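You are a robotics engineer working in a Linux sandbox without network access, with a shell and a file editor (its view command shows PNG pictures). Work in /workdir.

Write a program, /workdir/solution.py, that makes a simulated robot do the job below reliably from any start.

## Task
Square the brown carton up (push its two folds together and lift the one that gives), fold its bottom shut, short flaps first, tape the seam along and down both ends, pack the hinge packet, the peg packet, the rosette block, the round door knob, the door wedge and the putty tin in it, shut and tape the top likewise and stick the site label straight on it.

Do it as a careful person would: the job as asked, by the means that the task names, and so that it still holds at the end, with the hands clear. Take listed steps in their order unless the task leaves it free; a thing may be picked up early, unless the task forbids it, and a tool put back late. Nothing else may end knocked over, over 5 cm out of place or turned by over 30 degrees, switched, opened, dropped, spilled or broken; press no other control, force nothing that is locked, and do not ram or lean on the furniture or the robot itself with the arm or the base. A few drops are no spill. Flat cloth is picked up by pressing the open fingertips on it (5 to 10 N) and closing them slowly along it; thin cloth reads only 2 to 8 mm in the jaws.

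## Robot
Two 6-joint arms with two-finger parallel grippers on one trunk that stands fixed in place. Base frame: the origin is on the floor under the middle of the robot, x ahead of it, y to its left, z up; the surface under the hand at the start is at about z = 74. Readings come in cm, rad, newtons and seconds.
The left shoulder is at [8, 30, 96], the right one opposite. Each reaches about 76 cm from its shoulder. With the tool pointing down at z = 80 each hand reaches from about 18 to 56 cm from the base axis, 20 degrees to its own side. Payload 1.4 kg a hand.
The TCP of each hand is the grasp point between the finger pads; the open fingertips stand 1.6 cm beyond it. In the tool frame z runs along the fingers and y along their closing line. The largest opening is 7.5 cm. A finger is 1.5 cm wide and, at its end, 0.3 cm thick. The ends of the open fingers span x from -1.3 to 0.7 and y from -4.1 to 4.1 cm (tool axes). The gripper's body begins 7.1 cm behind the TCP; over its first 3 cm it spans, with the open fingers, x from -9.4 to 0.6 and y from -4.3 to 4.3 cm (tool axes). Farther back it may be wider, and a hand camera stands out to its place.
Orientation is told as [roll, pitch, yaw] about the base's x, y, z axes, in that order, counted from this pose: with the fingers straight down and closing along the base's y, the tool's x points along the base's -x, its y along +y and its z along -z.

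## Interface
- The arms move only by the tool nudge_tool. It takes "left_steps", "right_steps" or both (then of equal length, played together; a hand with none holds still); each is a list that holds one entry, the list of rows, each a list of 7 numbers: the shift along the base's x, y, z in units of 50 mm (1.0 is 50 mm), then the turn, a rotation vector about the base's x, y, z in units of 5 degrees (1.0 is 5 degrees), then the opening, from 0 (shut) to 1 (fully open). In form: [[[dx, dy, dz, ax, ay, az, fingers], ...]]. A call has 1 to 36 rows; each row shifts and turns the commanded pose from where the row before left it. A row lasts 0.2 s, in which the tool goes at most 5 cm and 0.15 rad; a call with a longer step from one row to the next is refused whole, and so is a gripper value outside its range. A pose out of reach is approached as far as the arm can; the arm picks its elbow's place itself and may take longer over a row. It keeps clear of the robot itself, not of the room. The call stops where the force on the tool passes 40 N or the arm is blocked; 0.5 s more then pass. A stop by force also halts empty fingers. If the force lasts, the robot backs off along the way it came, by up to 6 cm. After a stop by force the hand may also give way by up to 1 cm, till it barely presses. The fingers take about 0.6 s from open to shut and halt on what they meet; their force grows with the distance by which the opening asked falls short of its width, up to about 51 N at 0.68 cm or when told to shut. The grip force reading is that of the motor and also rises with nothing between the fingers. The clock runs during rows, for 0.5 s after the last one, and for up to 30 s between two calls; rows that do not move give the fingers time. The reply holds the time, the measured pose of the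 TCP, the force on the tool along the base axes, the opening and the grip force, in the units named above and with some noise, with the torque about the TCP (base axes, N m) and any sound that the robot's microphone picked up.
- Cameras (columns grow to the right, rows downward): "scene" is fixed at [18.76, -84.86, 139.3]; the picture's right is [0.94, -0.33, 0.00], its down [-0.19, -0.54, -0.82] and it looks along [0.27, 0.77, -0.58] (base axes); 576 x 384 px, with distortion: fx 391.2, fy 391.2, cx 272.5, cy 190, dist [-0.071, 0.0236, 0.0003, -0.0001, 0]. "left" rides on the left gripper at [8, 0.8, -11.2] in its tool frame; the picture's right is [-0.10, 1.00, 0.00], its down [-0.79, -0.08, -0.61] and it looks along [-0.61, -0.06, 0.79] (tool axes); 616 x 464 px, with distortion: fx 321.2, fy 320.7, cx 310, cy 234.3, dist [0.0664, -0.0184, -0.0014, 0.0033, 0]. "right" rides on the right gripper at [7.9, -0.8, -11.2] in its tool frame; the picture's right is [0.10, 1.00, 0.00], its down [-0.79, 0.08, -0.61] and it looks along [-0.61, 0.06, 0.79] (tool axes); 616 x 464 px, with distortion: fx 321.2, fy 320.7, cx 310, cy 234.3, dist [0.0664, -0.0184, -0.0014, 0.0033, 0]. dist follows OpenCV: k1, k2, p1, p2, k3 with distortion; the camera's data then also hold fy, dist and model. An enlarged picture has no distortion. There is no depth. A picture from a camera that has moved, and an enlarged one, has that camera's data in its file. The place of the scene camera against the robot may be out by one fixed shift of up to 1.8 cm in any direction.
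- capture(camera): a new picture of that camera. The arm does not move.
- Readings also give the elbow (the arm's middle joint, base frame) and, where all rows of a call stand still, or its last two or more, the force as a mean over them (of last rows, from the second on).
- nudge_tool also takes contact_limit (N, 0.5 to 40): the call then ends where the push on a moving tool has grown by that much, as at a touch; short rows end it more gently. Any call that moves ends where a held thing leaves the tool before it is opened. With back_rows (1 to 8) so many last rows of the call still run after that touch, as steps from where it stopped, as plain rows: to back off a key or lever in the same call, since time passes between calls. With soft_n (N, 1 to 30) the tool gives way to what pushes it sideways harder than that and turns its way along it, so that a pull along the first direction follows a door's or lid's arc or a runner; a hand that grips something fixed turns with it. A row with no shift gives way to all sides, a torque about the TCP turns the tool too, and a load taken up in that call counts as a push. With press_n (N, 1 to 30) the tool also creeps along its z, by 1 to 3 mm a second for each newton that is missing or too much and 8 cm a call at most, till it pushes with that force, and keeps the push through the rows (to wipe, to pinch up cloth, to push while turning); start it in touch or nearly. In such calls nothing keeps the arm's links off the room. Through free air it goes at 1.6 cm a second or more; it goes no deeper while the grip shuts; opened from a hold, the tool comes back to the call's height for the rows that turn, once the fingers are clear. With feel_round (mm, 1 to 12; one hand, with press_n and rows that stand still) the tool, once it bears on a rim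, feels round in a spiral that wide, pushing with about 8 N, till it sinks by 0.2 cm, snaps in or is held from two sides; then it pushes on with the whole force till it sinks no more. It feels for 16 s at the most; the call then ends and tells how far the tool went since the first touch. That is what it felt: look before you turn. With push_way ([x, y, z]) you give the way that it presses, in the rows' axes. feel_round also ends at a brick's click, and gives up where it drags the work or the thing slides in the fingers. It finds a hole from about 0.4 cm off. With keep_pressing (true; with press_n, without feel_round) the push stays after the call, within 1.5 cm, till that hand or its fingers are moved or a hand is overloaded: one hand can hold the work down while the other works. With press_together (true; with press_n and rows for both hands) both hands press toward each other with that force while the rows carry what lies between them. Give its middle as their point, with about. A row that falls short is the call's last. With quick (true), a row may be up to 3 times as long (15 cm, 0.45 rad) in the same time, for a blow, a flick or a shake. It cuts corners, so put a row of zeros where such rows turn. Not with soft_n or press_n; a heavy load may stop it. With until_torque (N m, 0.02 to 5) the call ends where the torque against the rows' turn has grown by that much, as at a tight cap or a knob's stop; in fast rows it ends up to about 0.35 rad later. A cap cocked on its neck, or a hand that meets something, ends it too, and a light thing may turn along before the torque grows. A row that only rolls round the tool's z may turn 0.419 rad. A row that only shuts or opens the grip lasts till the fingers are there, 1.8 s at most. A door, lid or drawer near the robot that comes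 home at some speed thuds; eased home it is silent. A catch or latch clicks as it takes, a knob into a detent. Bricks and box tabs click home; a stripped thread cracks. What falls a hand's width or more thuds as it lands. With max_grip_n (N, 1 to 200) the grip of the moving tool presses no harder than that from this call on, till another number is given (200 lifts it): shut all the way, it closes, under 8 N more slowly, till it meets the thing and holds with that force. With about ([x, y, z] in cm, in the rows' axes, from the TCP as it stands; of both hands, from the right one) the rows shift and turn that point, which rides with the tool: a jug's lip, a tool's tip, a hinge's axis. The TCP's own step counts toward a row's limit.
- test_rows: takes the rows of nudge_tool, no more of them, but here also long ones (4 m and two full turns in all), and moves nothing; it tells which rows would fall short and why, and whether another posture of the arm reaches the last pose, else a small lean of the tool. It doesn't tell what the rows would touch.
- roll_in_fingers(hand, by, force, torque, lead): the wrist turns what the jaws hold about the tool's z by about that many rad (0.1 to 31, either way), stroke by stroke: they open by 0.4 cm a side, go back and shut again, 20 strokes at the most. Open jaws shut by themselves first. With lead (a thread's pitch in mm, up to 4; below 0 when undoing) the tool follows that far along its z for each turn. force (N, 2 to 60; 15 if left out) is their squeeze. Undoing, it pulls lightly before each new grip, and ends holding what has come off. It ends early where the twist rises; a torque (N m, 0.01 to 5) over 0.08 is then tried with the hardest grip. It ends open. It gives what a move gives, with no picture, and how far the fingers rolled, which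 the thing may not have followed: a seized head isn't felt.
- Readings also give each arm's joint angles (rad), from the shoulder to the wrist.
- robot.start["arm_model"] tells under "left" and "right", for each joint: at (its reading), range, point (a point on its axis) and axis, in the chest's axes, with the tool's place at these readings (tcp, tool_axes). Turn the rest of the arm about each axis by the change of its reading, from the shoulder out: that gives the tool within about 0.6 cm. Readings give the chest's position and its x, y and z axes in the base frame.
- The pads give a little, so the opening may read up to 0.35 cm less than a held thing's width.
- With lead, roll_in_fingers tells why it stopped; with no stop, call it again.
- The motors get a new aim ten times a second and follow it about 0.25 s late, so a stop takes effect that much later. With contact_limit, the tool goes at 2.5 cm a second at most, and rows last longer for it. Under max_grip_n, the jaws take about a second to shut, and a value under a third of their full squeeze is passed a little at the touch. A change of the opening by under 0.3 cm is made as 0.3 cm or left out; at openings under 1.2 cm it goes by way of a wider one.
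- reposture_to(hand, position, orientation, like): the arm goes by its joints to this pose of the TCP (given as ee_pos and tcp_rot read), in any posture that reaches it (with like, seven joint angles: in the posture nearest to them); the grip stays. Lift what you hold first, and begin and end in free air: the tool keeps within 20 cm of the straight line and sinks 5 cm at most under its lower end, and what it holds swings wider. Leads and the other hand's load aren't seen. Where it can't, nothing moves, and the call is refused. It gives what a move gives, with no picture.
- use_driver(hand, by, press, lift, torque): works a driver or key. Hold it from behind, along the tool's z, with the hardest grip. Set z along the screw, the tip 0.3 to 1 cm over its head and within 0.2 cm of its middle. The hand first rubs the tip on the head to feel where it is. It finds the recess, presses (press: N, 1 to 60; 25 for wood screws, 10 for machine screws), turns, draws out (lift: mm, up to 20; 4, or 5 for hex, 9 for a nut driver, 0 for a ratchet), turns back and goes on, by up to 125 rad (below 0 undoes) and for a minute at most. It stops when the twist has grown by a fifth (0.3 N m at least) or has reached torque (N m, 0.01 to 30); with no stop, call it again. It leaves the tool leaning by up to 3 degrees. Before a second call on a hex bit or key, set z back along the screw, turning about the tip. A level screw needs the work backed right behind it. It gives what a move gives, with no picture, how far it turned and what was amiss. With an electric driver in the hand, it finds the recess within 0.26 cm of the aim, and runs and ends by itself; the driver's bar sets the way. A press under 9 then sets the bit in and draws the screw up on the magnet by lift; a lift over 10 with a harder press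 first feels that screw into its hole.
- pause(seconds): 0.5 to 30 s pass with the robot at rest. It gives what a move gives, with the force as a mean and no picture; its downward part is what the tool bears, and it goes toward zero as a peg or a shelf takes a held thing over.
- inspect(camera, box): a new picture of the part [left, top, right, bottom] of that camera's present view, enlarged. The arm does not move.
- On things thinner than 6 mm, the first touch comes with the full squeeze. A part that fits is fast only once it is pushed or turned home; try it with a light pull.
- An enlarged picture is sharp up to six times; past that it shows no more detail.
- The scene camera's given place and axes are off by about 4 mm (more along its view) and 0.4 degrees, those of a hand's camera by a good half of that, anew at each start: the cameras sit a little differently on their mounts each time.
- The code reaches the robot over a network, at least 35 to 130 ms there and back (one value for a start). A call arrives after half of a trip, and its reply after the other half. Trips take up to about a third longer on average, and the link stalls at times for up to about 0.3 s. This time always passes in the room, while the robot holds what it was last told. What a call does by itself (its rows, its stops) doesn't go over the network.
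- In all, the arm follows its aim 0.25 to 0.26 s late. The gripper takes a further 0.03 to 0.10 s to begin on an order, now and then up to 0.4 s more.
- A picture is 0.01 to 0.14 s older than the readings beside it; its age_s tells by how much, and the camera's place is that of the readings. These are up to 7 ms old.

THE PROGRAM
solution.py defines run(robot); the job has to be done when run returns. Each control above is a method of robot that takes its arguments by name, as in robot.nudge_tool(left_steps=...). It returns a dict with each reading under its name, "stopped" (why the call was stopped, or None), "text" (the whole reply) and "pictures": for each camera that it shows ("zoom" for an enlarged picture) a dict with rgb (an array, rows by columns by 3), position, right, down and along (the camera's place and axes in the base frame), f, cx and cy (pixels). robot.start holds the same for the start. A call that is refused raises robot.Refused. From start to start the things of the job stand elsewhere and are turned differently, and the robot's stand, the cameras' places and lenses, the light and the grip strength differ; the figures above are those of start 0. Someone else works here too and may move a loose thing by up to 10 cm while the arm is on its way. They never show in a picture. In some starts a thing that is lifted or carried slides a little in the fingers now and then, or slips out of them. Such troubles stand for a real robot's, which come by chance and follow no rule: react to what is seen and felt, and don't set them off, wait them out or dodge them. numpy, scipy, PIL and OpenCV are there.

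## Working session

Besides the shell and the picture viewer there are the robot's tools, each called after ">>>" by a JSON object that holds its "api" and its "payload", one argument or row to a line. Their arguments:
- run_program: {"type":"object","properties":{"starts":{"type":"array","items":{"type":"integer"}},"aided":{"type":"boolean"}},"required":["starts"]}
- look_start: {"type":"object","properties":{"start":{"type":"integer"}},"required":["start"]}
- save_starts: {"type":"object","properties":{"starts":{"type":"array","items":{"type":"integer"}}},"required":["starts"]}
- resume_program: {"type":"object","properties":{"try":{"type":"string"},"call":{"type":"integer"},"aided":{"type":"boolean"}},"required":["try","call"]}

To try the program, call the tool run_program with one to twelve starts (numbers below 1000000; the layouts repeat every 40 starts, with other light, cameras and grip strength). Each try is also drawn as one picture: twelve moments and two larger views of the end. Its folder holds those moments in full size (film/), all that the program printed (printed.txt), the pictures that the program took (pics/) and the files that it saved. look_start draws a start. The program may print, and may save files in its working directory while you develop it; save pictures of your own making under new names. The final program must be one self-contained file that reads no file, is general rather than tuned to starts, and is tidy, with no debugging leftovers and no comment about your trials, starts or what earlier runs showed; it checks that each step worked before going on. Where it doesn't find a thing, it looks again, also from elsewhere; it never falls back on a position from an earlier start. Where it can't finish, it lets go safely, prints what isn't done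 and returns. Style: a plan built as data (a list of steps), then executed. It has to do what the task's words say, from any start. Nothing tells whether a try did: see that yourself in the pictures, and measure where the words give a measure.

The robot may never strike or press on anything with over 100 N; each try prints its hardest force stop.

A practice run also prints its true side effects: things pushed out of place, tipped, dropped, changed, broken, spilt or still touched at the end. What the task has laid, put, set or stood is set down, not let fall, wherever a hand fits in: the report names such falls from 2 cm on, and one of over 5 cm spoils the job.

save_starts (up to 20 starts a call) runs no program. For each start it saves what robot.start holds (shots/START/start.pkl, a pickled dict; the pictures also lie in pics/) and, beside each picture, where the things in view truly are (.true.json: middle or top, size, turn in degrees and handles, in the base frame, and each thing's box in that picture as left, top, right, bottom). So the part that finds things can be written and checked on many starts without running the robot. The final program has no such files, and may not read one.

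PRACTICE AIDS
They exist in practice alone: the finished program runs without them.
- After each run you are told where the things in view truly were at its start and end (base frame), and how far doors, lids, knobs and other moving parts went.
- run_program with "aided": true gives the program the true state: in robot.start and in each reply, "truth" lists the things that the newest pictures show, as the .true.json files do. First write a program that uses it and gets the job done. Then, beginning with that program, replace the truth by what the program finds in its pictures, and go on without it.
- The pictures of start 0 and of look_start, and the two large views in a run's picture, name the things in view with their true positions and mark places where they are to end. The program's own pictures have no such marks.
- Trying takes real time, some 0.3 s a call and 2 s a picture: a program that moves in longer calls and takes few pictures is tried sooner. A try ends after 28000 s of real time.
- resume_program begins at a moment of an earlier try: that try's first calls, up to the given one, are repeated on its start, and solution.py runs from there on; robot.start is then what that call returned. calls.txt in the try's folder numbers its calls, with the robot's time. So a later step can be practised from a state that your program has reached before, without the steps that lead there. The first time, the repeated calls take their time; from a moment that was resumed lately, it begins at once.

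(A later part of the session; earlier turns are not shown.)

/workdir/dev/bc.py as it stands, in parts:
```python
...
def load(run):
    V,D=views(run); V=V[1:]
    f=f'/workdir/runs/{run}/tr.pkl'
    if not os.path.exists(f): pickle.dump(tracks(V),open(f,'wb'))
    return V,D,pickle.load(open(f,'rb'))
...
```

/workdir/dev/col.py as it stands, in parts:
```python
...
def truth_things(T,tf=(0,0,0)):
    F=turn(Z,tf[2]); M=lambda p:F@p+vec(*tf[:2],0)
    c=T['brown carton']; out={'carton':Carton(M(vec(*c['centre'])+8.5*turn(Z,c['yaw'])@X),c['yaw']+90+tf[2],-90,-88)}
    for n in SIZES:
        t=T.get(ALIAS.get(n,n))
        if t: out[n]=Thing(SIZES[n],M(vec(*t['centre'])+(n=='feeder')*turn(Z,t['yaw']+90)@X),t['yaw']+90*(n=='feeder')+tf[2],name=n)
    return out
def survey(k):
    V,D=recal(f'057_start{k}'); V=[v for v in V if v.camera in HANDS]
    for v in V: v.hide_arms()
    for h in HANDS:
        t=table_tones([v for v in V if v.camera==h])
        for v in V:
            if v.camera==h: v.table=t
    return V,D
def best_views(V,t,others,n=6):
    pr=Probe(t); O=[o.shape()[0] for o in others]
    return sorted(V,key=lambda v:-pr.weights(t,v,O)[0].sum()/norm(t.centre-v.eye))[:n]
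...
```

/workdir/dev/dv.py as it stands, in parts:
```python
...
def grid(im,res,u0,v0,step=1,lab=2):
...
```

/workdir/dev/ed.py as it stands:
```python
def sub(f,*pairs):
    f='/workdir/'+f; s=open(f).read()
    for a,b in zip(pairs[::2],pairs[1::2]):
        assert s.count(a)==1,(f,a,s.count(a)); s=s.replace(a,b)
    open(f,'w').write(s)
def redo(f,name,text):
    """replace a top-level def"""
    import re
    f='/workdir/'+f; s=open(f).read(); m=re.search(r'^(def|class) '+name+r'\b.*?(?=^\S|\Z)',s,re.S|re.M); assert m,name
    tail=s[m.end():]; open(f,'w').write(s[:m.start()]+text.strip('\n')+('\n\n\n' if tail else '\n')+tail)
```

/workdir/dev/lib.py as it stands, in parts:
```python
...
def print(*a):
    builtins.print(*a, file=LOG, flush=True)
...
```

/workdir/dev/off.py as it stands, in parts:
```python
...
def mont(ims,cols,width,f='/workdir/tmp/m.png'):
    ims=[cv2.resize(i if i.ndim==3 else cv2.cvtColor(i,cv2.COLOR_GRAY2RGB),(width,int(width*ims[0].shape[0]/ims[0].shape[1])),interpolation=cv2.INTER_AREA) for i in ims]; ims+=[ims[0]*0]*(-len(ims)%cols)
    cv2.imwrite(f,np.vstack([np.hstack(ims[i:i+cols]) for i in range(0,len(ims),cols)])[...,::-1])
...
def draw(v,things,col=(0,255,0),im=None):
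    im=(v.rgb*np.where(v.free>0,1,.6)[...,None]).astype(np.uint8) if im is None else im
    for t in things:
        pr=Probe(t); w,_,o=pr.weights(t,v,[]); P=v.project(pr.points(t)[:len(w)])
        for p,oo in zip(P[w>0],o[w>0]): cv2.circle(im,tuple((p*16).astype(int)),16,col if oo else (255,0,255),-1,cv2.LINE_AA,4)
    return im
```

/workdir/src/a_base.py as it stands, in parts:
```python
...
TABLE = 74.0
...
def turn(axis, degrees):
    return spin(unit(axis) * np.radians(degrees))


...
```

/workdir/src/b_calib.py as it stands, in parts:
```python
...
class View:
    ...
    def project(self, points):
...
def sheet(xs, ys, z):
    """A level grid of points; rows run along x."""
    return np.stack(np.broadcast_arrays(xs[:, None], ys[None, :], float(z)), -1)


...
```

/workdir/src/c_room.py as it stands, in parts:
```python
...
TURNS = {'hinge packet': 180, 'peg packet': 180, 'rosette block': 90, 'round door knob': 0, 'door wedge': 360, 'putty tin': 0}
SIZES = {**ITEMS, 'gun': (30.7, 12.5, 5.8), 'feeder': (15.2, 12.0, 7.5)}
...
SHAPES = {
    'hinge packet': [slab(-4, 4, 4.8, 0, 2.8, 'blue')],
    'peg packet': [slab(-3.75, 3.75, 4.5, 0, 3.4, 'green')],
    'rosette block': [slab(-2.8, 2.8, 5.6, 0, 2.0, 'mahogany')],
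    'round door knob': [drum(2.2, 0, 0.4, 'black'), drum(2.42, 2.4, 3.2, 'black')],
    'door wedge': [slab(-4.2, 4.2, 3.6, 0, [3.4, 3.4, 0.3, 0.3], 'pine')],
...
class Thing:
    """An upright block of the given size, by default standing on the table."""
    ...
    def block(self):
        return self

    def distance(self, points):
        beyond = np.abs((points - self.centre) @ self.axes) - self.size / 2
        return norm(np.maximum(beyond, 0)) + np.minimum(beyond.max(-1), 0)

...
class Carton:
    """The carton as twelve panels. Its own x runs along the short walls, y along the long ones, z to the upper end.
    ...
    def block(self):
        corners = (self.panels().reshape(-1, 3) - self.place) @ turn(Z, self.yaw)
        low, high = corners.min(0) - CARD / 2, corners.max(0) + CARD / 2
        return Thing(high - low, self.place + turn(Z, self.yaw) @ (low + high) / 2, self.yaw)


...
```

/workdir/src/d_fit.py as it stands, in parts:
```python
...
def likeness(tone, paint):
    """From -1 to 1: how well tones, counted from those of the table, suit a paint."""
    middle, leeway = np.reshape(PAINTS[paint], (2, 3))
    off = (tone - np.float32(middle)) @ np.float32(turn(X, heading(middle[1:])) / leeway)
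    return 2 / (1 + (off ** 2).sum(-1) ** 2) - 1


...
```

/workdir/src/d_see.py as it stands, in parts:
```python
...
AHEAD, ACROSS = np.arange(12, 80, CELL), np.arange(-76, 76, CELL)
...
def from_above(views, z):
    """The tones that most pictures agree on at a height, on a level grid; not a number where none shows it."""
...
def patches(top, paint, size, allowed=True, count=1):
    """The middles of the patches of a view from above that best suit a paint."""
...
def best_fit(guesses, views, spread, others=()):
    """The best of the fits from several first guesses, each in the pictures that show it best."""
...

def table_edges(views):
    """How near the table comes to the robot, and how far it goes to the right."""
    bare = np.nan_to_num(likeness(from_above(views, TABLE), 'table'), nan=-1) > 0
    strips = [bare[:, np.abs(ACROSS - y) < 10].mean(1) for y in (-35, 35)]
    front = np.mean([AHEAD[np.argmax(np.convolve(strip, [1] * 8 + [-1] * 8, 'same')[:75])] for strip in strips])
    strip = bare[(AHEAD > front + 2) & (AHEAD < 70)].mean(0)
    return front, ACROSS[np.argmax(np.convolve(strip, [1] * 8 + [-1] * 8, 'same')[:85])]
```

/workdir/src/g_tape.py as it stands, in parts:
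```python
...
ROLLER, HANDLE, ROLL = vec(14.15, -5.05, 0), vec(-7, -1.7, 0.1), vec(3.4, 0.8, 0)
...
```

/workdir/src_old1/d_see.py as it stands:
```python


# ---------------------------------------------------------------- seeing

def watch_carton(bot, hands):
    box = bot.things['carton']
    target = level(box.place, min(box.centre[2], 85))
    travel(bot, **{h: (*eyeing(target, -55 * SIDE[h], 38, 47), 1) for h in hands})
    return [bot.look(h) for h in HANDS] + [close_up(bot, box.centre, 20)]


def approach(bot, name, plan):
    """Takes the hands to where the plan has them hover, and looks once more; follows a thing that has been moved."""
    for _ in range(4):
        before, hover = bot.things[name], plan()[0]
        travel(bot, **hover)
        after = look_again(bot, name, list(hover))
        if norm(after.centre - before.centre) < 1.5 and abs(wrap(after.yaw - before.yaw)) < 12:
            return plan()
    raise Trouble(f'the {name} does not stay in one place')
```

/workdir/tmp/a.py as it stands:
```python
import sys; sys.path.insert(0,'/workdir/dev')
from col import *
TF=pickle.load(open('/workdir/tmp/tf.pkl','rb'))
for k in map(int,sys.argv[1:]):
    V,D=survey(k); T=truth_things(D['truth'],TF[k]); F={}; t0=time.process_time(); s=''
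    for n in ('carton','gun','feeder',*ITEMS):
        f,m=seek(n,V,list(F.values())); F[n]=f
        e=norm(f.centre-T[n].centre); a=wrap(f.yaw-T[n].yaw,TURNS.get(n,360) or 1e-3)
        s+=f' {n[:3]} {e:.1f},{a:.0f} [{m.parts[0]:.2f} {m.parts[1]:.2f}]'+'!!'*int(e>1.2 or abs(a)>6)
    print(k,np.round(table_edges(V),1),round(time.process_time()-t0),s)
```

```bash
cd /workdir && cat src/e_carton.py src/f_turn.py
```

```text
# ---------------------------------------------------------------- making up the carton

def reach(hand, poses):
    return min(joints(hand, *pose[:2])[1] for pose in poses)


def first_in_reach(hand, options, poses_of):
    """The first option whose poses are well within reach, or else the best one."""
    return max(options, key=lambda option: min(0.15, reach(hand, poses_of(option))))


def squaring_place(bot):
    """Where the flat carton leaves the right hand room beside the feeder and the left one room before the robot."""
    flat = bot.things['carton']
    least = max(45.0, bot.known['front edge'] + 16.7 + 7 * sin(max(flat.yaw, 0)))
    return vec(max(flat.place[0], least), min(flat.place[1], max(1.0, bot.things['feeder'].centre[1] + 39)), TABLE)


def shove_right(bot):
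    """Two left fingertips push the flat carton by its left fold, on a curve that takes out some of its turn."""
    def plan():
        flat, blocks = bot.things['carton'], blocks_of(bot, 'carton')
        fold = flat.place + (LONG + SHORT + 1.3) * flat.axes[:, 1] + 0.3 * Z

        def merit(option):
            p, R = option
            return min(0.3, *(room(body('left', joints('left', p + up * Z, R)[0], 6), blocks) for up in (0, 2, 4))) + \
                10 * min(0.1, reach('left', [(p + 5 * Z, R)]))

        tools = [turn(Z, flat.yaw) @ turn(X, roll) @ rpy(0, 0, -90) for roll in (-20, -12, -5)]
        p, R = max(((tip(fold + aside * flat.axes[:, 2], R), R) for aside in (0, 1, -1) for R in tools), key=merit)
        return dict(left=(p + 5 * Z, R, 0.8)), flat, p, R

    _, flat, p, R = approach(bot, 'carton', plan)
    bot.go('left', (p,), step=1.2, settle=2)
    way, place, yaw = [], flat.place, flat.yaw
    while place[1] > squaring_place(bot)[1] + 0.5:
        place, yaw = place - turn(Z, yaw) @ Y, yaw - np.clip(yaw, -0.8, 0.8)
        F = turn(Z, yaw - flat.yaw)
        way.append((place + F @ (p - 0.7 * flat.axes[:, 1] - flat.place), F @ R))
    bot.go('left', *way)
    bot.go('left', (bot.left.aim[0] + Y + 5 * Z,))
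    bot.things['carton'] = flat.but(place=place, yaw=yaw)


def shove_ahead(bot):
    """A left fingertip pushes the flat carton away from the robot by the middle of its near edge."""
    def plan():
        flat = bot.things['carton']
        R = turn(Z, flat.yaw) @ turn(Y, -8) @ rpy(0, 0, -90)
        p = tip(flat.place + (WALL + FLAP + 1.5) * flat.axes[:, 2] + 0.4 * Z, R)
        return dict(left=(p + 5 * Z, R, 1)), flat, p

    _, flat, p = approach(bot, 'carton', plan)
    ahead, distance = -flat.axes[:, 2], squaring_place(bot)[0] - flat.place[0]
    bot.go('left', (None, None, 0), (p,), step=1.2, settle=2)
    bot.go('left', (p + (distance + 0.9) * ahead,), (p + distance * ahead + 5 * Z,), step=1)
    bot.things['carton'] = flat.but(place=flat.place + distance * ahead)


def bring_carton(bot):
    """Slides the flat carton to where both hands have room to work on it."""
    for _ in range(4):
        ahead, right = np.abs(squaring_place(bot) - bot.things['carton'].place)[:2]
        if ahead < 1 and right < 3.5:
            return
        (shove_ahead if right < 3.5 else shove_right)(bot)
        find_carton(bot)
    raise Trouble('the flat carton is out of the way of the hands')


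def prong(flat, angle, R, depth, push=0.0, down=0.0):
    """The pose at which the lower of the open right fingers bears the right fold, raised by an angle."""
    right = -flat.axes[:, 1]
    up, out = right * cos(angle) + Z * sin(angle), right * sin(angle) - Z * cos(angle)
    hinge = flat.place + (LONG + SHORT * sin(flat.skew)) * right + CARD * Z
    corner = hinge + CARD * out + 2 * SHORT * up + 2 * flat.axes[:, 2]
    slope = max(angle, 60)
    return tip(corner - depth * (right * cos(slope) + Z * sin(slope)) + 2.5 * R[:, 1], R), R, 5 / 7.5, -push * right - down * Z


def press_ledge(bot, ledge, near):
    """Feels for the table, goes in just over the lower flap and presses on it; lower if it has come onto the upper one."""
    bot.go('left', (ledge + 1.2 * near,), (None, None, None, -3 * Z), step=0.4, rest=1)
    table = bot.left.pose()[0][2]
    for height in (0.45, 0.25, 0.1):
        p = level(ledge, table + height)
        bot.go('left', (p + 1.2 * near + 0.2 * Z, None, None, NONE), (p + 0.8 * near,), step=0.5, settle=2)
        bot.go('left', (p - 0.5 * near,), step=0.5, settle=1)
        z = bot.left.pose()[0][2]
        bot.go('left', (p - 0.5 * near - 0.25 * Z, None, None, -4 * Z), (None, None, None, -15 * Z - 3 * near), step=0.5)
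        note('ledge', table - ledge[2], z - table, bot.left.pose()[0][2] - table)
        if bot.left.pose()[0][2] < table + 0.35:
            return
        bot.go('left', (p + 0.7 * Z, None, None, NONE), (p + 1.2 * near + 0.7 * Z,), step=0.5)
    raise Trouble('the left hand has not found the ledge of the lower flap')


def square_up(bot):
    """Pushes the right fold of the flat carton toward the left one, lifts it and bends the walls past square.

    A left fingertip holds the other side down, by the ledge where the lower long flap stands out.
    """
    def plan():
        flat = bot.things['carton']
        right, near, start = -flat.axes[:, 1], flat.axes[:, 2], 90 + flat.skew
        forks = [turn(Z, flat.yaw) @ turn(X, 30) @ rpy(0, pitch) for pitch in range(-12, -56, -6)]
        RR = first_in_reach('right', forks, lambda R: [prong(flat, angle, R, 2.2) for angle in (40, 90, 139)])
        RL = turn(Z, flat.yaw) @ turn(Y, -33) @ rpy(0, 0, -90)
        ledge = tip(flat.place + (1.5 + SHORT * sin(flat.skew)) * right + (WALL + FLAP + 0.15) * near, RL)
        fold = prong(flat, start, RR, 0.2 + start / 20)[0]
        return dict(left=(ledge + near + 5 * Z, RL, 1), right=(fold + 1.5 * right + 6 * Z, RR, 1)), flat, ledge, fold

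    hover, flat, ledge, fold = approach(bot, 'carton', plan)
    right, near, start, R = -flat.axes[:, 1], flat.axes[:, 2], 90 + flat.skew, hover['right'][1]
    bot.move([(*hover['left'][:2], 0), (ledge + 1.2 * near + Z,)], [(*hover['right'][:2], 5 / 7.5), (fold + 1.5 * right,)], step=1.2, settle=2)
    press_ledge(bot, ledge, near)
    bot.go('right', (fold,), (None, None, None, -4 * right), step=0.6)
    bot.go('right', *[prong(flat, angle, R, 0.2 + angle / 20, 4.5 - angle / 25) for angle in line(start, 40, 5)], step=0.8)
    spy(bot, '40')
    bot.go('right', *[prong(flat, angle, R, 2.2, 2.5) for angle in (55, 72, 90)], step=1.5)
    spy(bot, '90')
    bot.go('right', *[prong(flat, angle, R, 2.2, 2, down) for angle, down in ((105, 1), (120, 2), (132, 4), (139, 5))], step=1.5, rest=2)
    spy(bot, '139')
    bot.go('right', *[prong(flat, angle, R, 2.2) for angle in (125, 110, 95, 80)], step=1)
    p = prong(flat, 72, R, 1.2)[0]
    bot.move([(None, None, None, NONE), (ledge + 1.5 * near + 3 * Z,)], [(p,), (p + 3 * right + 5 * Z,)], step=2)
    bot.things['carton'] = flat.but(place=flat.place + (SHORT * sin(flat.skew) + 1.5) * right, skew=-10.0)
    require(find_carton(bot, 'skew').skew > -30, 'the carton has not stayed open')


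def pinch(bot, *hands):
    """Shuts the fingers on a flap; where they halt early, they get a second and a third go."""
    for _ in range(3):
        bot.move(**{h: [(None, None, 0)] for h in hands}, rest=2)
        loose = [h for h in hands if bot.arm[h].opening > 0.6]
        if not loose:
            break
        note('loose', bot.left.opening, bot.right.opening)
        bot.move(**{h: [(None, None, min(1, bot.arm[h].opening / 7.5 + 0.15))] for h in loose}, rest=1)
    require(all(0.1 < bot.arm[h].opening < 1.2 for h in hands), 'a flap is not in the fingers')


def stand_up(bot):
    """Takes the lying carton by the flap of its roof and stands it on the far end, at the work place."""
    box = bot.things['carton']
    up, along, toward = box.axes.T
    depth = WALL + 0.35 if box.lower[0] > 45 else WALL + FLAP + 0.15

    def tool(angle, yaw):
        F = turn(Z, yaw) @ turn(Y, angle)
        return frame(F @ vec(cos(50), -sin(50), 0), F @ Z)

    start = box.centre + (SHORT + 0.1) * (up * cos(box.skew) + along * sin(box.skew)) + 10.9 * toward + 4 * along
    end = bot.known['work place'] + vec(SHORT + 0.1, 4, 0)
    first = max((20, 24, 28, 32), key=lambda angle: min(0.3, clearance(bot, 'left', (start + 4.8 * toward, tool(angle, box.yaw)), 5, [])))

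    def stage(angle, lift=0.0):
        share = max(0, angle - first) / (90 - first)
        height = TABLE + (10.9 + depth) * sin(angle) + (start[2] - TABLE) * cos(angle) * (0.93 if share else 1) + lift
        return level((start - 1.5 * toward) * (1 - share) + end * share, height), tool(max(angle, first), box.yaw * (1 - share))

    travel(bot, left=(start + 4.8 * toward, tool(first, box.yaw), 0.7))
    bot.go('left', (start,), step=2)
    spy(bot, 'at')
    bot.go('left', (start + 2 * Z, None, 0.45), stage(first - 4, 1.2), step=1, rest=1)
    spy(bot, 'lifted')
    pinch(bot, 'left')
    spy(bot, 'pinch')
    bot.go('left', *[stage(angle) for angle in (first + 8, 45, 60, 75)], stage(86, 1), step=2)
    bot.go('left', stage(90, -0.3), step=1, settle=1)
    spy(bot, 'down')
    bot.go('left', (None, None, 0.8), rest=3)
    p, R = bot.left.aim
    bot.go('left', (p + vec(-0.7, 2, 5), turn(Y, -20) @ R), (p + vec(-10, 16, 7), turn(Y, -25) @ R), step=1.5)
    bot.things['carton'] = box.but(place=bot.known['work place'], yaw=0.0, pitch=0.0)
    find_carton(bot, 'skew')


def true_up(bot):
    """Pinches both short flaps, racks the walls past square and back, and breaks the creases of these flaps."""
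    box, place = bot.things['carton'], bot.known['work place']
    height = box.centre[2] + 10.6

    def grip(hand, place, yaw, skew, up=0.0):
        return level(place + turn(Z, yaw) @ Y * LONG * SIDE[hand], height + up), rpy(0, -33, yaw + skew)

    def bent(hand, roll):
        (p, R), F = grip(hand, place, 0, 0), turn(X, roll)
        crease = level(p, box.centre[2] + WALL - 0.2)
        return crease + F @ (p - crease), F @ R

    travel(bot, **{h: (*grip(h, box.place, box.yaw, box.skew, 6), 1) for h in HANDS})
    bot.both(lambda h: [grip(h, box.place, box.yaw, box.skew)], step=2.5)
    pinch(bot, *HANDS)
    bot.both(lambda h: [grip(h, place, -15, 45)])
    spy(bot, 'racked')
    bot.both(lambda h: [(*grip(h, place, 0, 0), 0, -2.5 * Z)], settle=0)
    for side in (1, -1):
        bot.both(lambda h: [bent(h, side * angle * (1 if SIDE[h] == side else 0.7)) for angle in (14, 28, 40, 20, 0)], step=1.5)
        spy(bot, 'creased')
    bot.both(lambda h: [(None, None, 0.6, NONE)], rest=2)
    bot.both(lambda h: [grip(h, place, 0, 0, 6)])
    bot.things['carton'] = box.but(place=place, yaw=0.0, skew=0.0, upper=(15, 15, 0, 0))
    require(abs(find_carton(bot, 'skew').skew) < 9, 'the carton is not square')


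def fold_short_flaps(bot, depth, hold):
    """Folds both short flaps at once, far enough past shut that they spring back to lie level."""
    box = bot.things['carton']

    def stage(hand, angle, push=0.0, away=0.0):
        out = box.axes[:, 1] * SIDE[hand]
        R = end_on(out, np.interp(angle, [0, 90, 130, 160], [50, 45, 35, 12]))
        face = out * cos(angle) + Z * sin(angle)
        p = box.centre + out * (LONG + 0.15 + away) + Z * (WALL - 0.2) + 6.2 * (Z * cos(angle) - out * sin(angle))
        return tip(p, R), R, 1, -push * face

    travel(bot, **{h: stage(h, 0, away=3)[:3] for h in HANDS})
    bot.both(lambda h: [stage(h, angle, 5.5 * min(1, angle / 45)) for angle in np.linspace(10, depth, 10)], step=1.5)
    bot.wait(hold)
    spy(bot, 'over')
    bot.both(lambda h: [stage(h, angle) for angle in (130, 110, 90, 70, 45)], step=1.5)
    bot.things['carton'] = box.but(upper=(88, 88, 0, 0))
    require(min(find_carton(bot, 'skew', 'short flaps').upper[:2]) > 80, 'the short flaps have sprung back')


def fold_long_flaps(bot):
    """Bends both long flaps by their ends. The right fingers come to lie on the near flap, which frees the left hand
    to straddle the seam and hold both flaps shut."""
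    box = bot.things['carton']
    goal = box.but(place=taping_place(bot), yaw=0.0, skew=0.0, upper=[90] * 4)

    def stage(hand, angle, opening, push=0.0, share=1.0, back=0.0, up=0.0, roll=None, tilt=0.0):
        F = turn(Z, box.yaw + (goal.yaw - box.yaw) * share)
        out, side = F @ Y * SIDE[hand], -F @ X * SIDE[hand]
        lean, end, radius = {'left': (72, 9.8, 5.6), 'right': (60, 8.5, 6.0)}[hand]
        face = side * cos(angle) + Z * sin(angle)
        R = turn(np.cross(side, Z), angle if roll is None else roll) @ end_on(out, lean + tilt)
        p = box.centre + (goal.place - box.place) * share + Z * (WALL + 0.15) + side * SHORT + out * (end + back)
        p = p + (radius + up) * (Z * cos(angle) - side * sin(angle)) + CARD / 2 * face
        return tip(p, R), R, opening / 7.5, -push * face

    def straddle(angle, push=0.0, up=0.0):
        R = end_on(Y, 40)
        p = goal.centre + 8.5 * Y + Z * (WALL + CARD + 6.3 * cos(angle) + up)
        return tip(p, R), R, 2 * (SHORT + 0.1 - 6.3 * sin(angle)) / 7.5, -push * Z

    travel(bot, **{h: stage(h, 0, 6, share=0, back=4, up=2, roll=15 * (h == 'right'))[:3] for h in HANDS})
    bot.both(lambda h: [stage(h, 0, 6, share=0)], settle=1)
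    pinch(bot, *HANDS)
    spy(bot, 'pinch')
    bot.both(lambda h: [stage(h, angle, 0, push, share) for angle, push, share in
                        ((0, 0, 0.4), (12, 4, 0.5), (24, 6, 0.6), (36, 6, 0.8), (48, 5, 1))], step=1.5)
    spy(bot, '48')
    bot.go('left', stage('left', 58, 0, 7, roll=56), stage('left', 68, 0, 8, roll=58), step=1.5)
    spy(bot, 'near')
    bot.go('right', stage('right', 56, 0, 7), stage('right', 63, 0, 10), step=1.5)
    spy(bot, 'trap')
    bot.move([stage('left', 63, 1.0, roll=56), stage('left', 63, 1.0, back=3, roll=50, tilt=2)], [stage('right', 63, 0, 13)], step=1.2)
    spy(bot, 'out')
    bot.go('left', stage('left', 35, 3, back=3, up=4, roll=15, tilt=-15), straddle(60, up=4.5), step=3)
    bot.go('left', straddle(60, up=0.8), straddle(62, 6), straddle(66, 14), step=1)
    spy(bot, 'straddle')
    bot.go('right', stage('right', 63, 0.9, 2), stage('right', 63, 0.9, back=4.5), stage('right', 50, 0.9, back=6, up=3, tilt=-8), step=1.5)
    spy(bot, 'right out')
    bot.go('left', straddle(73, 15), straddle(81, 16), straddle(90, 19), step=1)
    bot.things['carton'] = goal
    require(min(find_carton(bot, 'skew', 'long flaps', hands=['right']).upper[2:]) > 83, 'the long flaps are not shut')


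# ---------------------------------------------------------------- turning the carton

def swivel(bot, half, lever, first, degrees, place):
    """Turns the shut carton on the table: two fingers push opposite walls, each near one end of its wall."""
    box = bot.things['carton']
    top = box.centre[2] + WALL + CARD

    def stage(hand, share, push=0.0, away=0.0, up=0.0):
        out = turn(Z, first + degrees * share) @ X * SIDE[hand]
        edge = box.place + (place - box.place) * share + out * (half + CARD / 2 + away)
        edge = level(edge + np.cross(Z, out) * lever * np.sign(degrees), top + up)
        offset = edge - vec(6, 30 * SIDE[hand], top)
        R = rpy(0, -np.clip(2 * (norm(offset) - 37), 15, 35) - 1.5 * up, heading(offset))
        return against(edge, -out, R, 2.5), R, 0, -push * out

    travel(bot, **{h: stage(h, 0, away=1.6, up=5)[:3] for h in HANDS})
    bot.both(lambda h: [stage(h, 0, away=1.6), stage(h, 0)], step=2)
    count = int(abs(degrees) / 10) + 1
    bot.both(lambda h: [stage(h, share, 1.5) for share in line(0, 1, count + 1)[1:]], step=1.5, rest=1)
    spy(bot, 'swivel')
    bot.both(lambda h: [stage(h, 1, away=1.5), stage(h, 1, away=2, up=5)], step=2)
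    bot.things['carton'] = box.but(place=place, yaw=wrap(box.yaw + degrees, 180) if abs(first + degrees - 90) < 45 and half == LONG
                                   else box.yaw + degrees)
    return find_carton(bot)


def turn_round(bot):
    """Turns the carton end for end."""
    place = taping_place(bot)
    box = bot.things['carton']
    box = swivel(bot, SHORT, 8, box.yaw, 100 - box.yaw, place)
    box = swivel(bot, LONG, 5.5, box.yaw - 90, 180 - box.yaw, place)
    require(abs(box.yaw) < 14 and norm(box.place - place) < 5, 'the carton has not turned round')


def clasp(bot, tilt, degrees, place, yaw, depth=0.0, force=8.0):
    """Takes the carton between both open hands by its end walls, turns it about its length and sets it down."""
    box = bot.things['carton']
    goal = box.but(place=place, yaw=yaw, pitch=box.pitch + degrees)

    def stage(hand, share, push=0.0, away=0.0, up=0.0):
        now = box.but(place=box.place + (place - box.place) * share, yaw=box.yaw + (yaw - box.yaw) * share,
                      pitch=box.pitch + degrees * share)
        out, F = now.axes[:, 1] * SIDE[hand], turn(Z, now.yaw) @ turn(Y, tilt + degrees * share)
        R = frame(F @ X * cos(52) - out * sin(52), np.cross(F @ X, out))
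        return tip(now.centre + out * (LONG + CARD + away) - F @ X * depth + Z * up, R), R, 0.8, -push * out

    lift = 1.0 if degrees else 0.0
    travel(bot, **{h: stage(h, 0, away=3, up=2)[:3] for h in HANDS})
    bot.both(lambda h: [stage(h, 0, away=1)], settle=1)
    bot.both(lambda h: [stage(h, 0), stage(h, 0, force)], step=0.6)
    spy(bot, 'clasp')
    bot.both(lambda h: [stage(h, share, force, up=lift) for share in line(0, 1, 10)], step=1.5)
    spy(bot, 'turned')
    bot.both(lambda h: [stage(h, 1, force, up=-0.2), stage(h, 1), stage(h, 1, away=1.5)], step=0.6)
    bot.both(lambda h: [stage(h, 1, away=3, up=3)])
    bot.things['carton'] = goal


def lay_over(bot):
    """Lays the carton on a long wall, with its open end toward the robot."""
    clasp(bot, 25, 90, vec(max(43, bot.known['work place'][0] - 1), -2, TABLE), 0.0)
    box = bot.things['carton']
    bot.things['carton'] = box.but(pitch=-90.0, upper=box.lower, lower=box.upper)
    find_carton(bot)
```

```bash
cd /workdir && cat src/g_tape.py; cat dev/dry.py dev/off.py dev/x2.py
```

```text
# ---------------------------------------------------------------- the tape gun

ROLLER, HANDLE, ROLL = vec(14.15, -5.05, 0), vec(-7, -1.7, 0.1), vec(3.4, 0.8, 0)
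REVERSED = rpy(0, 0, 180)
GUN = np.array([(u, -1.7, 0, 1.9) for u in (-13.8, -11, -8, -5)]
               + [(*(ROLL + 2.8 * turn(Z, angle) @ X), 3.0) for angle in range(0, 360, 60)]
               + [(10, -3, 0, 2.9), (14.15, -5, 1.5, 1.4), (14.15, -5, -1.5, 1.4)])


def hold_of(gun, grip, up=0.0):
    return gun.centre + gun.axes @ HANDLE + up * Z, gun.axes @ grip


def carrying_grip(home):
    """The fingers point the farther ahead, the farther away the gun belongs."""
    return rpy(0, np.interp(home.centre[0], [40, 52], [-12, -35]), 0)


def taping_place(bot):
    """A little to the right of the work place, as far as the feeder leaves room for the gun."""
    places = [bot.known['work place'] + y * Y for y in (-5, -4, -3, -2, -1)]
    return max(places, key=lambda place: min(4.0, bot.things['feeder'].distance(place + vec(0, -17.6, 9))))


def parking_place(bot):
    """A free place where the gun lies across the right arm, so that the hand can take it either way round."""
    place = taping_place(bot)
    flat = bot.things['carton'].block()
    fixed = [bot.things['feeder'], Thing((30, 34, 27), place + 2 * Y)]
    lying = fixed + [Thing(flat.size + vec(0, 4, 0), middle, yaw) for middle, yaw in ((flat.centre, flat.yaw), (squaring_place(bot), flat.yaw / 2))]
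    choices = []
    for radius in range(18, 49, 2):
        for bearing in range(-80, 40, 4):
            for across in (-110, -100, -90, -80, -70, 70, 80, 90, 100, 110):
                axes = turn(Z, bearing + across)
                gun = Thing(SIZES['gun'], vec(6, -30, 0) + turn(Z, bearing) @ X * radius - axes @ HANDLE, bearing + across)
                spheres = moved(GUN, gun.centre, axes)
                on_table = min(spheres[4:, 0].min() - bot.known['front edge'], spheres[4:, 1].min() - bot.known['right edge'])
                choices.append((min(room(spheres, lying), on_table + 1, 5.0), gun))
    best = (-np.inf, None)
    for free, gun in sorted(choices, key=lambda c: (-c[0], norm(c[1].centre - bot.things['gun'].centre))):
        if free <= best[0]:
            break
        poses = [hold_of(gun, grip, up) for grip in (carrying_grip(bot.things['gun']), REVERSED) for up in (0, 8)]
        hands = [PLATFORM, fixed[0], Thing((17.4, 24.4, 19.2), place)]
        if reach('right', poses) > 0.08:
            free = min(free, *(1 + room(body('right', joints('right', *pose)[0], 5)[:-3], hands) for pose in poses))
            best = max(best, (free, gun), key=lambda choice: choice[0])
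    require(best[0] > 0.5, 'there is no room to lay the tape gun by')
    note('park', best[0], best[1].centre, best[1].yaw)
    return best[1]


def take_gun(bot, grip):
    def plan():
        p, R = hold_of(bot.things['gun'], grip)
        return dict(right=(p - 5 * R[:, 2] + 2 * Z, R, 1)), p, R

    find_gun(bot)
    _, p, R = approach(bot, 'gun', plan)
    gun, arm = bot.things['gun'], bot.right
    bot.known['target'] = 'gun'
    bot.go('right', (p - 3.5 * R[:, 2], R, 0.8), settle=1)
    bot.go('right', (p,), step=1, settle=1)
    bot.go('right', (None, None, 0), rest=4)
    require(1.5 < arm.opening < 2.9, 'the handle of the tape gun is not in the fingers')
    p, R = arm.pose()
    shift, axes = R.T @ (gun.centre - p), grip.T
    shift[1] = -(axes @ HANDLE)[1]
    bot.known['gun in hand'] = shift, axes
    arm.held, arm.load, arm.point = moved(GUN, shift, axes), (4.5, shift + axes @ X), shift + axes @ ROLLER
    del bot.things['gun']
    spy_gun(bot, 'taken')
    bot.go('right', (arm.aim[0] + 9 * Z,), step=2)


def gun_pose(bot, point, at, axes):
    """The tool pose that brings a point of the held gun to a place, with the gun's axes as given."""
    shift, held = bot.known['gun in hand']
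    R = axes @ held.T
    return at - axes @ point - R @ shift, R


def lay_gun(bot, gun):
    arm = bot.right
    p, R = gun_pose(bot, NONE, gun.centre, gun.axes)
    travel(bot, right=(p + 9 * Z, R, 0))
    bot.go('right', (p + 3 * Z,), settle=1)
    spy_gun(bot, 'over')
    bot.go('right', (p,), step=0.6, rest=1)
    arm.held, arm.load, arm.point = np.zeros((0, 4)), (0.0, NONE), 1.2 * Z
    bot.go('right', (None, None, 0.7), rest=3)
    bot.go('right', (p - 5 * R[:, 2] + 2 * Z,))
    bot.things['gun'] = gun
    spy_gun(bot, 'laid')


def park_gun(bot):
    bot.known['home of the gun'], bot.known['parking place'] = bot.things['gun'], parking_place(bot)
    take_gun(bot, carrying_grip(bot.things['gun']))
    lay_gun(bot, bot.known['parking place'])


def return_gun(bot):
    home = bot.known['home of the gun']
    take_gun(bot, carrying_grip(home))
    lay_gun(bot, home)
    gun = find_gun(bot)
    require(norm(gun.centre - home.centre) < 4 and abs(wrap(gun.yaw - home.yaw)) < 20, 'the tape gun is not back in its place')


def hold_down(bot):
    """The left hand presses on both long flaps, near the left end of the seam."""
    box = bot.things['carton']
    R = end_on(box.axes[:, 1], 40)
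    p = tip(box.centre + 8.5 * box.axes[:, 1] + (WALL + CARD) * Z, R)
    travel(bot, left=(p + 4 * Z, R, 0.65))
    bot.go('left', (p + Z,), (p,), (None, None, None, -16 * Z), step=1)


def tape_seam(bot):
    """One strip: up the right end wall, along the whole seam and over the far edge, where it is cut."""
    take_gun(bot, REVERSED)
    box = bot.things['carton']
    top, along = box.centre + (WALL + CARD) * Z, box.axes[:, 1]

    def stage(y, z, lean, push=NONE):
        u, v = along * sin(lean) - Z * cos(lean), -along * cos(lean) - Z * sin(lean)
        return *gun_pose(bot, ROLLER, top + y * along + z * Z, np.column_stack([u, v, np.cross(u, v)])), 0, push

    travel(bot, right=stage(-16, 2, 8)[:3])
    bot.go('right', stage(-15, -5.5, 8), step=1.5, settle=1)
    spy_gun(bot, 'near')
    bot.heard = ''
    bot.go('right', stage(-13.4, -5.5, 8), stage(-13.4, -5.5, 8, 5.5 * along), step=0.5, rest=2)
    spy_gun(bot, 'touch')
    bot.go('right', stage(-13.4, -0.5, 8, 5.5 * along), stage(-13.4, 1, 8, 2 * along), stage(-12.2, 1.6, 5, along),
           stage(-11.5, 1.3, 0, -2 * Z), stage(-11, 1.2, 0, -8 * Z), stage(-1, 1.2, 0, along - 8 * Z), step=0.8)
    spy_gun(bot, 'top')
    require('rip' in bot.heard, 'no tape has come off the roll')
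    p, R = bot.left.aim
    bot.go('left', (None, None, None, NONE), (p + 3 * Z,), step=1)
    bot.go('left', (p + 5 * Z + 10 * along,), *swing('left', (p + 5 * Z + 10 * along, R), posture('left', ASIDE), 3), step=4.5)
    bot.go('right', stage(11.5, 1.2, -10, along - 7 * Z), stage(12.5, 1.2, -12), step=1)
    spy_gun(bot, 'end')
    bot.heard = ''
    for y, z, lean in ((16, 0.5, -15), (16, -3, -15), (16, -4.5, -10), (16.3, -4.3, -3), (16.6, -3.8, 4), (17, -3, 11)):
        bot.go('right', stage(y, z, lean), step=1)
        spy_gun(bot, 'cut')
        if 'snap' in bot.heard:
            break
    require('snap' in bot.heard, 'the tape is not cut')
    bot.go('right', stage(17, 5, -5), stage(-12, 7, 0), step=4)
    lay_gun(bot, bot.known['parking place'])
    find_carton(bot, 'long flaps')


ASIDE = (-50, -15, 115, 65, 90, -20)
"""dry run: python3 dev/dry.py exp.py layouts... -> reach margins and gaps per step"""
import sys,glob,pickle,json,os,numpy as np
os.makedirs('/workdir/tmp/dry',exist_ok=True); exp=os.path.abspath(sys.argv[1]); os.chdir('/workdir/tmp/dry')
W=[]
def DRY(b,hand,p,R=None,opening=None):
    if hand is None:
        if W:
            m=min(W,key=lambda w:w[0]); g=min(W,key=lambda w:w[1]); c=min(W,key=lambda w:w[2][0]); out=[]
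            if m[0]<.04: out.append(f'margin {m[0]:.2f} {m[3][0]} {m[4].round()} q={np.degrees(m[5]).round()} L{m[6]}')
            if g[1]<0.5: out.append(f'arms {g[1]:.1f} L{g[6]}')
            if c[2][0]<0.7: out.append(f'{c[2][1]} {c[2][0]:.1f} {c[3][0]} {c[4].round()} L{c[6]}')
            if out: print(f'  {K} {p}:',' | '.join(out))
        W.clear(); return
    q,mg=joints(hand,p,R); B=body(hand,q,7.5*opening); AT[hand]=B; o='left' if hand=='right' else 'right'
    H=np.vstack([B,moved(b.arm[hand].held,p,R)]); f=sys._getframe()
    while f.f_code.co_name in('DRY','solve','move','go','both'): f=f.f_back
    cl=[(room(B[:-3],[PLATFORM]),'platform')]+[(room(H,[t.block()]),n) for n,t in b.things.items() if n!='carton' and not (n==b.known.get('target'))]
    W.append((mg,gap(B,AT[o]) if o in AT else 9,min(cl),hand,p,q,f'{f.f_code.co_name}:{f.f_lineno-f.f_code.co_firstlineno}'+(f'<{f.f_back.f_code.co_name}' if f.f_code.co_name=='travel' else '')))
AT={}
exec(''.join(open(f).read() for f in sorted(glob.glob('/workdir/src/*.py'))+['/workdir/dev/aid.py','/workdir/dev/truth.py',exp]))
class Fake:
    Refused=Exception
    def __init__(s,k):
        s.start=pickle.load(open(f'/workdir/shots/{k}/start.pkl','rb')); s.r={k:v for k,v in s.start.items() if k!='pictures'}; s.r.update(text='',stopped=None); T={}
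        for c in('scene','left','right'):
            for t in json.load(open(f'/workdir/shots/{k}/pics/000_{c}.true.json'))['things']: T[t['name']]=t
        for d in sorted(glob.glob(f'/workdir/runs/*_start{k}/views.pkl'))[:1]:
            for v in pickle.load(open(d,'rb'))['views'][:22]: T.update({n:t for n,t in v['truth'].items() if n not in T})
        if 'label feeder' not in T:
            l=T['site label']; T['label feeder']=dict(l,name='label feeder',centre=vec(*l['centre'])+2.6*turn(Z,l['yaw']+90)@X)
        if 'blue tape gun' not in T: T['blue tape gun']=dict(name='blue tape gun',centre=[T['brown carton']['centre'][0]+3,T['brown carton']['centre'][1]-39,76.9],yaw=0,foot_top_z=[74])
        s.start['truth']=list(T.values()); s.pose={h:read_pose(s.r,h) for h in HANDS}
    def nudge_tool(s,**k):
        for h in HANDS:
            for row in k.get(h+'_steps',[[]])[0]:
                p,R=s.pose[h]; s.pose[h]=(p+5*vec(*row[:3]),spin(np.radians(5*vec(*row[3:6])))@R); s.r[h+'_opening']=max(row[6]*7.5,.27)
            s.r[h+'_ee_pos']=s.pose[h][0]; s.r[h+'_tcp_rot']=Rotation.from_matrix(s.pose[h][1]@DOWN).as_euler('xyz')
        s.r['t']+=.5+.2*max(len(k.get(h+'_steps',[[]])[0]) for h in HANDS); return dict(s.r)
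    def pause(s,seconds): s.r['t']+=seconds; return dict(s.r)
def calibrate(b): to_posture(b,REST)
def require(c,m):
    if not c and any(w in m for w in ('free way','no room','reach')): print('  ',K,'REQ',m,sys._getframe(1).f_lineno,sys._getframe(3).f_code.co_name,sys._getframe(3).f_lineno)
def close_up(*a): pass
DevBot.look=lambda *a,**k:None
Arm.pose=lambda s:getattr(s,'aim',None) or chain(s.hand,s.angles())[:2]
Bot.settle=lambda *a:None
for K in (map(int,sys.argv[2:]) if sys.argv[2:] else range(20)):
    AT.clear(); W.clear(); f=Fake(K); run(f)
print('t',round(f.r['t']))
"""offline: from off import *  -> all of src + views(run)"""
import sys,glob,pickle,os,json,time,numpy as np
np.set_printoptions(precision=2,suppress=True,linewidth=170,legacy='1.25')
exec(''.join(open(f).read() for f in sorted(glob.glob('/workdir/src/*.py'))))
def note(*a): print(*a)
import types
SOL = sys.modules['sol'] = types.ModuleType('sol')
for _c in (Thing, Carton): _c.__module__ = 'sol'; setattr(SOL, _c.__name__, _c)
def views(run,pick=lambda v:True):
    d=f'/workdir/runs/{run}'; D=pickle.load(open(d+'/views.pkl','rb'))
    if not os.path.exists(d+'/sums.pkl'): pickle.dump({int(cv2.imread(f).sum()):f for f in glob.glob(d+'/pics/*.png')},open(d+'/sums.pkl','wb'))
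    S=pickle.load(open(d+'/sums.pkl','rb')); out=[]
    for w in D['views']:
        v=View.__new__(View); v.__dict__.update(w)
        if not pick(v) or v.sum not in S: continue
        v.file=S[v.sum]; v.rgb=cv2.imread(v.file)[...,::-1].copy(); v.free=np.full(v.rgb.shape[:2],255,np.uint8)
        v.maps={}
        if v.camera in HANDS: cv2.fillPoly(v.free,[FINGER_OUTLINE],0)
        out.append(v)
    return out,D
def mont(ims,cols,width,f='/workdir/tmp/m.png'):
    ims=[cv2.resize(i if i.ndim==3 else cv2.cvtColor(i,cv2.COLOR_GRAY2RGB),(width,int(width*ims[0].shape[0]/ims[0].shape[1])),interpolation=cv2.INTER_AREA) for i in ims]; ims+=[ims[0]*0]*(-len(ims)%cols)
    cv2.imwrite(f,np.vstack([np.hstack(ims[i:i+cols]) for i in range(0,len(ims),cols)])[...,::-1])
def recal(run):
    """survey views of a run, calibrated afresh (cached)"""
    V,D=views(run); f=f'/workdir/runs/{run}/cal.pkl'; V=V[:22]
    if not os.path.exists(f):
        for v in V: v.eye,v.axes=v.given
        found,_=adjust(V[1:]); V[0].correct(None,found['scene'][1]); pickle.dump((found,[(v.eye,v.axes) for v in V]),open(f,'wb'))
    found,P=pickle.load(open(f,'rb'))
    for v,p in zip(V,P): v.eye,v.axes=p; v.arms={h:(q+found[h][0],o) for h,(q,o) in v.arms.items()}
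    return V,D
def poly(im,v,P,col=(0,255,0),k=1,closed=True):
    P=np.array(P); Q=np.vstack([np.linspace(a,b,12) for a,b in zip(P,np.roll(P,-1,0))][:None if closed else -1]); px=v.project(Q)*k+(k-1)/2
    for a,b in zip(px,px[1:]):
        if np.isfinite(a+b).all() and abs(a).max()<1e4: cv2.line(im,tuple((a*16).astype(int)),tuple((b*16).astype(int)),col,1,cv2.LINE_AA,4)
def drawblock(im,v,t,col=(0,255,0),k=1):
    C=lambda z:[t.centre+t.axes@(t.size/2*vec(a,b,z)) for a,b in((1,1),(1,-1),(-1,-1),(-1,1))]
    poly(im,v,C(1),col,k); poly(im,v,C(-1),col,k)
    for a,b in zip(C(1),C(-1)): poly(im,v,[a,b],col,k,False)
def snap(run,name,nth=0):
    S=[s for s in pickle.load(open(f'/workdir/runs/{run}/state.pkl','rb')).values() if s['name']==name][nth]
    b=Bot.__new__(Bot); b.arm={h:Arm.__new__(Arm) for h in HANDS}
    for h in HANDS: b.arm[h].__dict__.update(S['arms'][h])
    b.left,b.right=b.arm['left'],b.arm['right']; b.things,b.known,b.mount=S['things'],S['known'],S['mount']; return b

def draw(v,things,col=(0,255,0),im=None):
    im=(v.rgb*np.where(v.free>0,1,.6)[...,None]).astype(np.uint8) if im is None else im
    for t in things:
        pr=Probe(t); w,_,o=pr.weights(t,v,[]); P=v.project(pr.points(t)[:len(w)])
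        for p,oo in zip(P[w>0],o[w>0]): cv2.circle(im,tuple((p*16).astype(int)),16,col if oo else (255,0,255),-1,cv2.LINE_AA,4)
    return im
def run(robot): dev_play(robot, [(calibrate,), (take_stock,), (park_gun,), (bring_carton,), (square_up,), (stand_up,), (true_up,), (fold_short_flaps, 157, 3), (fold_long_flaps,), (tape_seam,), (turn_round,), (hold_down,), (tape_seam,), (lay_over,), (stand_up,), (fold_short_flaps, 155, 30), (fold_long_flaps,), (tape_seam,), (turn_round,), (hold_down,), (tape_seam,), (return_gun,)])
```

```bash
cd /workdir
cat > tmp/e.py <<'E'
import sys; sys.path.insert(0,'/workdir/dev')
from ed import *
redo('src/d_see.py','seek','''
def seek(name, views, others, edges):
    """Finds a thing anywhere on the table by its paint; returns it with the merit of its fit."""
    grid, (front, right, left) = sheet(AHEAD, ACROSS, TABLE), edges
    x, y = grid[..., 0], grid[..., 1]
    allowed = np.all([x > front, x < 77, y > right, y < left] + [other.block().distance(grid) > 0.5 for other in others], 0)
    if name == 'carton':
        guesses = [Carton(p, 8, -90, -88) for p in patches(from_above(views, TABLE + 1), 'card', 22, x > 30)]
    elif name == 'gun':
        guesses = [Thing(SIZES[name], p - turn(Z, yaw) @ ROLL, yaw, name=name)
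                   for p in patches(from_above(views, TABLE + 4), 'orange', 9, allowed) for yaw in (0, 90, 180, -90)]
    elif name == 'feeder':
        places = patches(from_above(views, TABLE + 7.5), 'white', 8, allowed & (y < -15) & (x < 70), 3)
        guesses = [Thing(SIZES[name], p, yaw, name=name) for p in places for yaw in (-20, 15)]
    else:
        places = patches(from_above(views, TABLE + 2.3), SHAPES[name][0][2][0], 4, allowed, 4)
        guesses = [Thing(SIZES[name], p, yaw, name=name) for p in places for yaw in range(0, TURNS[name], 90) or [0]]
    return best_fit(guesses, views, [2, 2, 25 * bool(TURNS.get(name, 1))], others)
''')
redo('src/d_see.py','table_edges','''
def table_edges(views):
    """How near the table comes to the robot, and how far it goes to the right and to the left."""
    def onset(strip, count):
        return np.argmax(np.convolve(strip, [1] * 8 + [-1] * 8, 'same')[:count])

    bare = np.nan_to_num(likeness(from_above(views, TABLE), 'table'), nan=-1) > 0
    front = np.mean([AHEAD[onset(bare[:, np.abs(ACROSS - y) < 10].mean(1), 75)] for y in (-35, 35)])
    strip = bare[(AHEAD > front + 2) & (AHEAD < 70)].mean(0)
    return front, ACROSS[onset(strip, 85)], ACROSS[-1 - onset(strip[::-1], 70)]
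''')
E
python3 tmp/e.py; sed -i 's/f,m=seek(n,V,list(F.values()))/f,m=seek(n,V,list(F.values()),table_edges(V))/' tmp/a.py; (python3 tmp/a.py 0 1 2 3 4 > tmp/o1 2>&1 & python3 tmp/a.py 5 6 7 8 9 > tmp/o2 2>&1; wait); cat tmp/o1 tmp/o2 | cut -c1-330
```

```text
0 [ 22.8 -68.8  55.6] 58  car 0.1,0 [0.67 0.98] gun 0.3,-1 [0.41 0.76] fee 0.2,2 [0.32 0.78] hin 0.1,0 [0.57 0.82] peg 0.2,-1 [0.58 0.79] ros 0.1,-0 [0.64 0.81] rou 0.1,0 [0.60 0.60] doo 0.0,1 [0.67 0.80] put 0.1,0 [0.63 0.66]
1 [ 34.  -65.2  60.4] 55  car 0.0,-0 [0.68 0.96] gun 0.3,2 [0.40 0.76] fee 1.2,-0 [0.46 0.94] hin 0.1,0 [0.59 0.89] peg 0.2,-0 [0.62 0.83] ros 0.2,0 [0.57 0.80] rou 0.5,-0 [0.37 0.68] doo 0.2,-0 [0.50 0.76] put 0.2,-0 [0.47 0.69]
2 [ 32.4 -53.6  70.4] 53  car 0.0,0 [0.55 0.97] gun 0.3,-0 [0.49 0.79] fee 0.2,1 [0.48 0.77] hin 0.2,-0 [0.53 0.88] peg 0.5,-1 [0.57 0.70] ros 0.3,0 [0.51 0.68] rou 0.3,0 [0.61 0.63] doo 60.0,-129 [0.37 0.86]!! put 0.6,0 [0.60 0.61]
3 [ 25.8 -58.4  64.8] 50  car 0.0,0 [0.65 0.98] gun 0.3,2 [0.33 0.77] fee 0.5,-1 [0.46 0.89] hin 0.4,-1 [0.81 0.84] peg 0.5,-0 [0.68 0.79] ros 0.3,-3 [0.37 0.78] rou 0.4,-0 [0.43 0.59] doo 0.4,-0 [0.63 0.79] put 0.5,-0 [0.40 0.71]
4 [ 23.8 -62.8  60. ] 53  car 0.0,0 [0.66 0.97] gun 0.3,2 [0.41 0.80] fee 1.1,1 [0.41 0.85] hin 0.2,1 [0.74 0.92] peg 0.3,-1 [0.40 0.79] ros 0.2,-0 [0.47 0.75] rou 0.6,-0 [0.31 0.64] doo 0.3,1 [0.58 0.70] put 0.4,-0 [0.42 0.66]
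5 [ 24.  -51.2  73.2] 56  car 0.0,0 [0.63 0.97] gun 0.2,-1 [0.46 0.79] fee 0.3,0 [0.52 0.76] hin 0.0,0 [0.66 0.78] peg 0.2,0 [0.58 0.76] ros 1.7,-0 [0.58 0.76]!! rou 0.2,0 [0.57 0.54] doo 0.2,-1 [0.60 0.76] put 0.2,0 [0.66 0.65]
6 [ 29.  -58.8  66.4] 54  car 0.1,-0 [0.65 0.90] gun 0.0,3 [0.48 0.78] fee 0.5,0 [0.44 0.80] hin 0.3,-0 [0.77 0.85] peg 0.4,-0 [0.77 0.70] ros 0.1,-1 [0.70 0.74] rou 0.4,0 [0.57 0.49] doo 0.2,0 [0.63 0.62] put 0.3,0 [0.75 0.54]
7 [ 19.2 -50.   70.4] 52  car 0.0,-0 [0.58 0.97] gun 0.4,-0 [0.40 0.76] fee 0.3,-1 [0.51 0.68] hin 0.0,-0 [0.76 0.82] peg 0.5,1 [0.46 0.75] ros 0.1,-0 [0.64 0.74] rou 0.2,-0 [0.56 0.56] doo 2.4,-50 [0.31 0.64]!! put 0.1,-0 [0.55 0.52]
8 [ 28.2 -65.2  58.8] 52  car 0.0,0 [0.67 0.97] gun 0.4,-0 [0.45 0.75] fee 0.4,1 [0.45 0.86] hin 0.2,-0 [0.64 0.86] peg 0.2,1 [0.48 0.85] ros 0.4,-1 [0.40 0.75] rou 0.4,-0 [0.64 0.48] doo 0.3,1 [0.57 0.79] put 0.2,-0 [0.57 0.59]
9 [ 32.2 -50.4  72. ] 55  car 0.1,-0 [0.42 0.99] gun 0.8,2 [0.36 0.73] fee 1.2,-2 [0.43 0.88] hin 0.4,1 [0.41 0.77] peg 0.4,-0 [0.66 0.77] ros 0.6,0 [0.44 0.73] rou 0.7,-0 [0.47 0.56] doo 38.3,-80 [0.39 0.84]!! put 0.8,-0 [0.52 0.62]
```

```bash
cd /workdir && cat > tmp/b.py <<'E'
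import sys; sys.path.insert(0,'/workdir/dev')
from col import *
TF=pickle.load(open('/workdir/tmp/tf.pkl','rb')); ims=[]
for k in (2,7,9,5):
    V,D=survey(k); T=truth_things(D['truth'],TF[k]); n='door wedge' if k!=5 else 'rosette block'
    O=[t for m,t in T.items() if m!=n]
    f,m=seek(n,V,O,table_edges(V)); g,m2=best_fit([T[n]],V,[1,1,5],O)
    print(k,f.centre,f.yaw,m.parts,'true',T[n].centre,T[n].yaw,g.centre,m2.parts)
    for t in (f,g):
        v=best_views(V,t,O,1)[0]; im=draw(v,[t]); c=v.project(t.centre).astype(int); im=np.pad(im,((80,80),(100,100),(0,0)))[c[1]:c[1]+160,c[0]:c[0]+200]; ims.append(im)
mont(ims,4,250)
E
python3 tmp/b.py
```

```text
2 [42.49 17.07 75.5 ] -7.047749053021789 [ 0.42  0.91 50.43] true [53.03 56.05 75.5 ] -140.93338763688396 [52.23 56.16 75.5 ] [ 0.27  0.63 97.11]
7 [31.39 62.44 75.5 ] 95.04246722453809 [ 0.31  0.65 16.96] true [29.23 61.01 75.5 ] 144.98617426694375 [29.17 61.27 75.5 ] [ 0.41  0.43 25.62]
9 [36.67 11.69 75.5 ] -89.67780562736971 [ 0.4   0.86 83.78] true [64.03 38.45 75.5 ] -10.008602651651666 [64.35 38.85 75.5 ] [  0.38   0.69 116.47]
5 [38.98 61.85 75.2 ] 25.5383721092619 [ 0.58  0.76 22.04] true [39.   60.15 75.2 ] -153.73848340852737 [39.   61.76 75.2 ] [ 0.57  0.76 22.06]
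```

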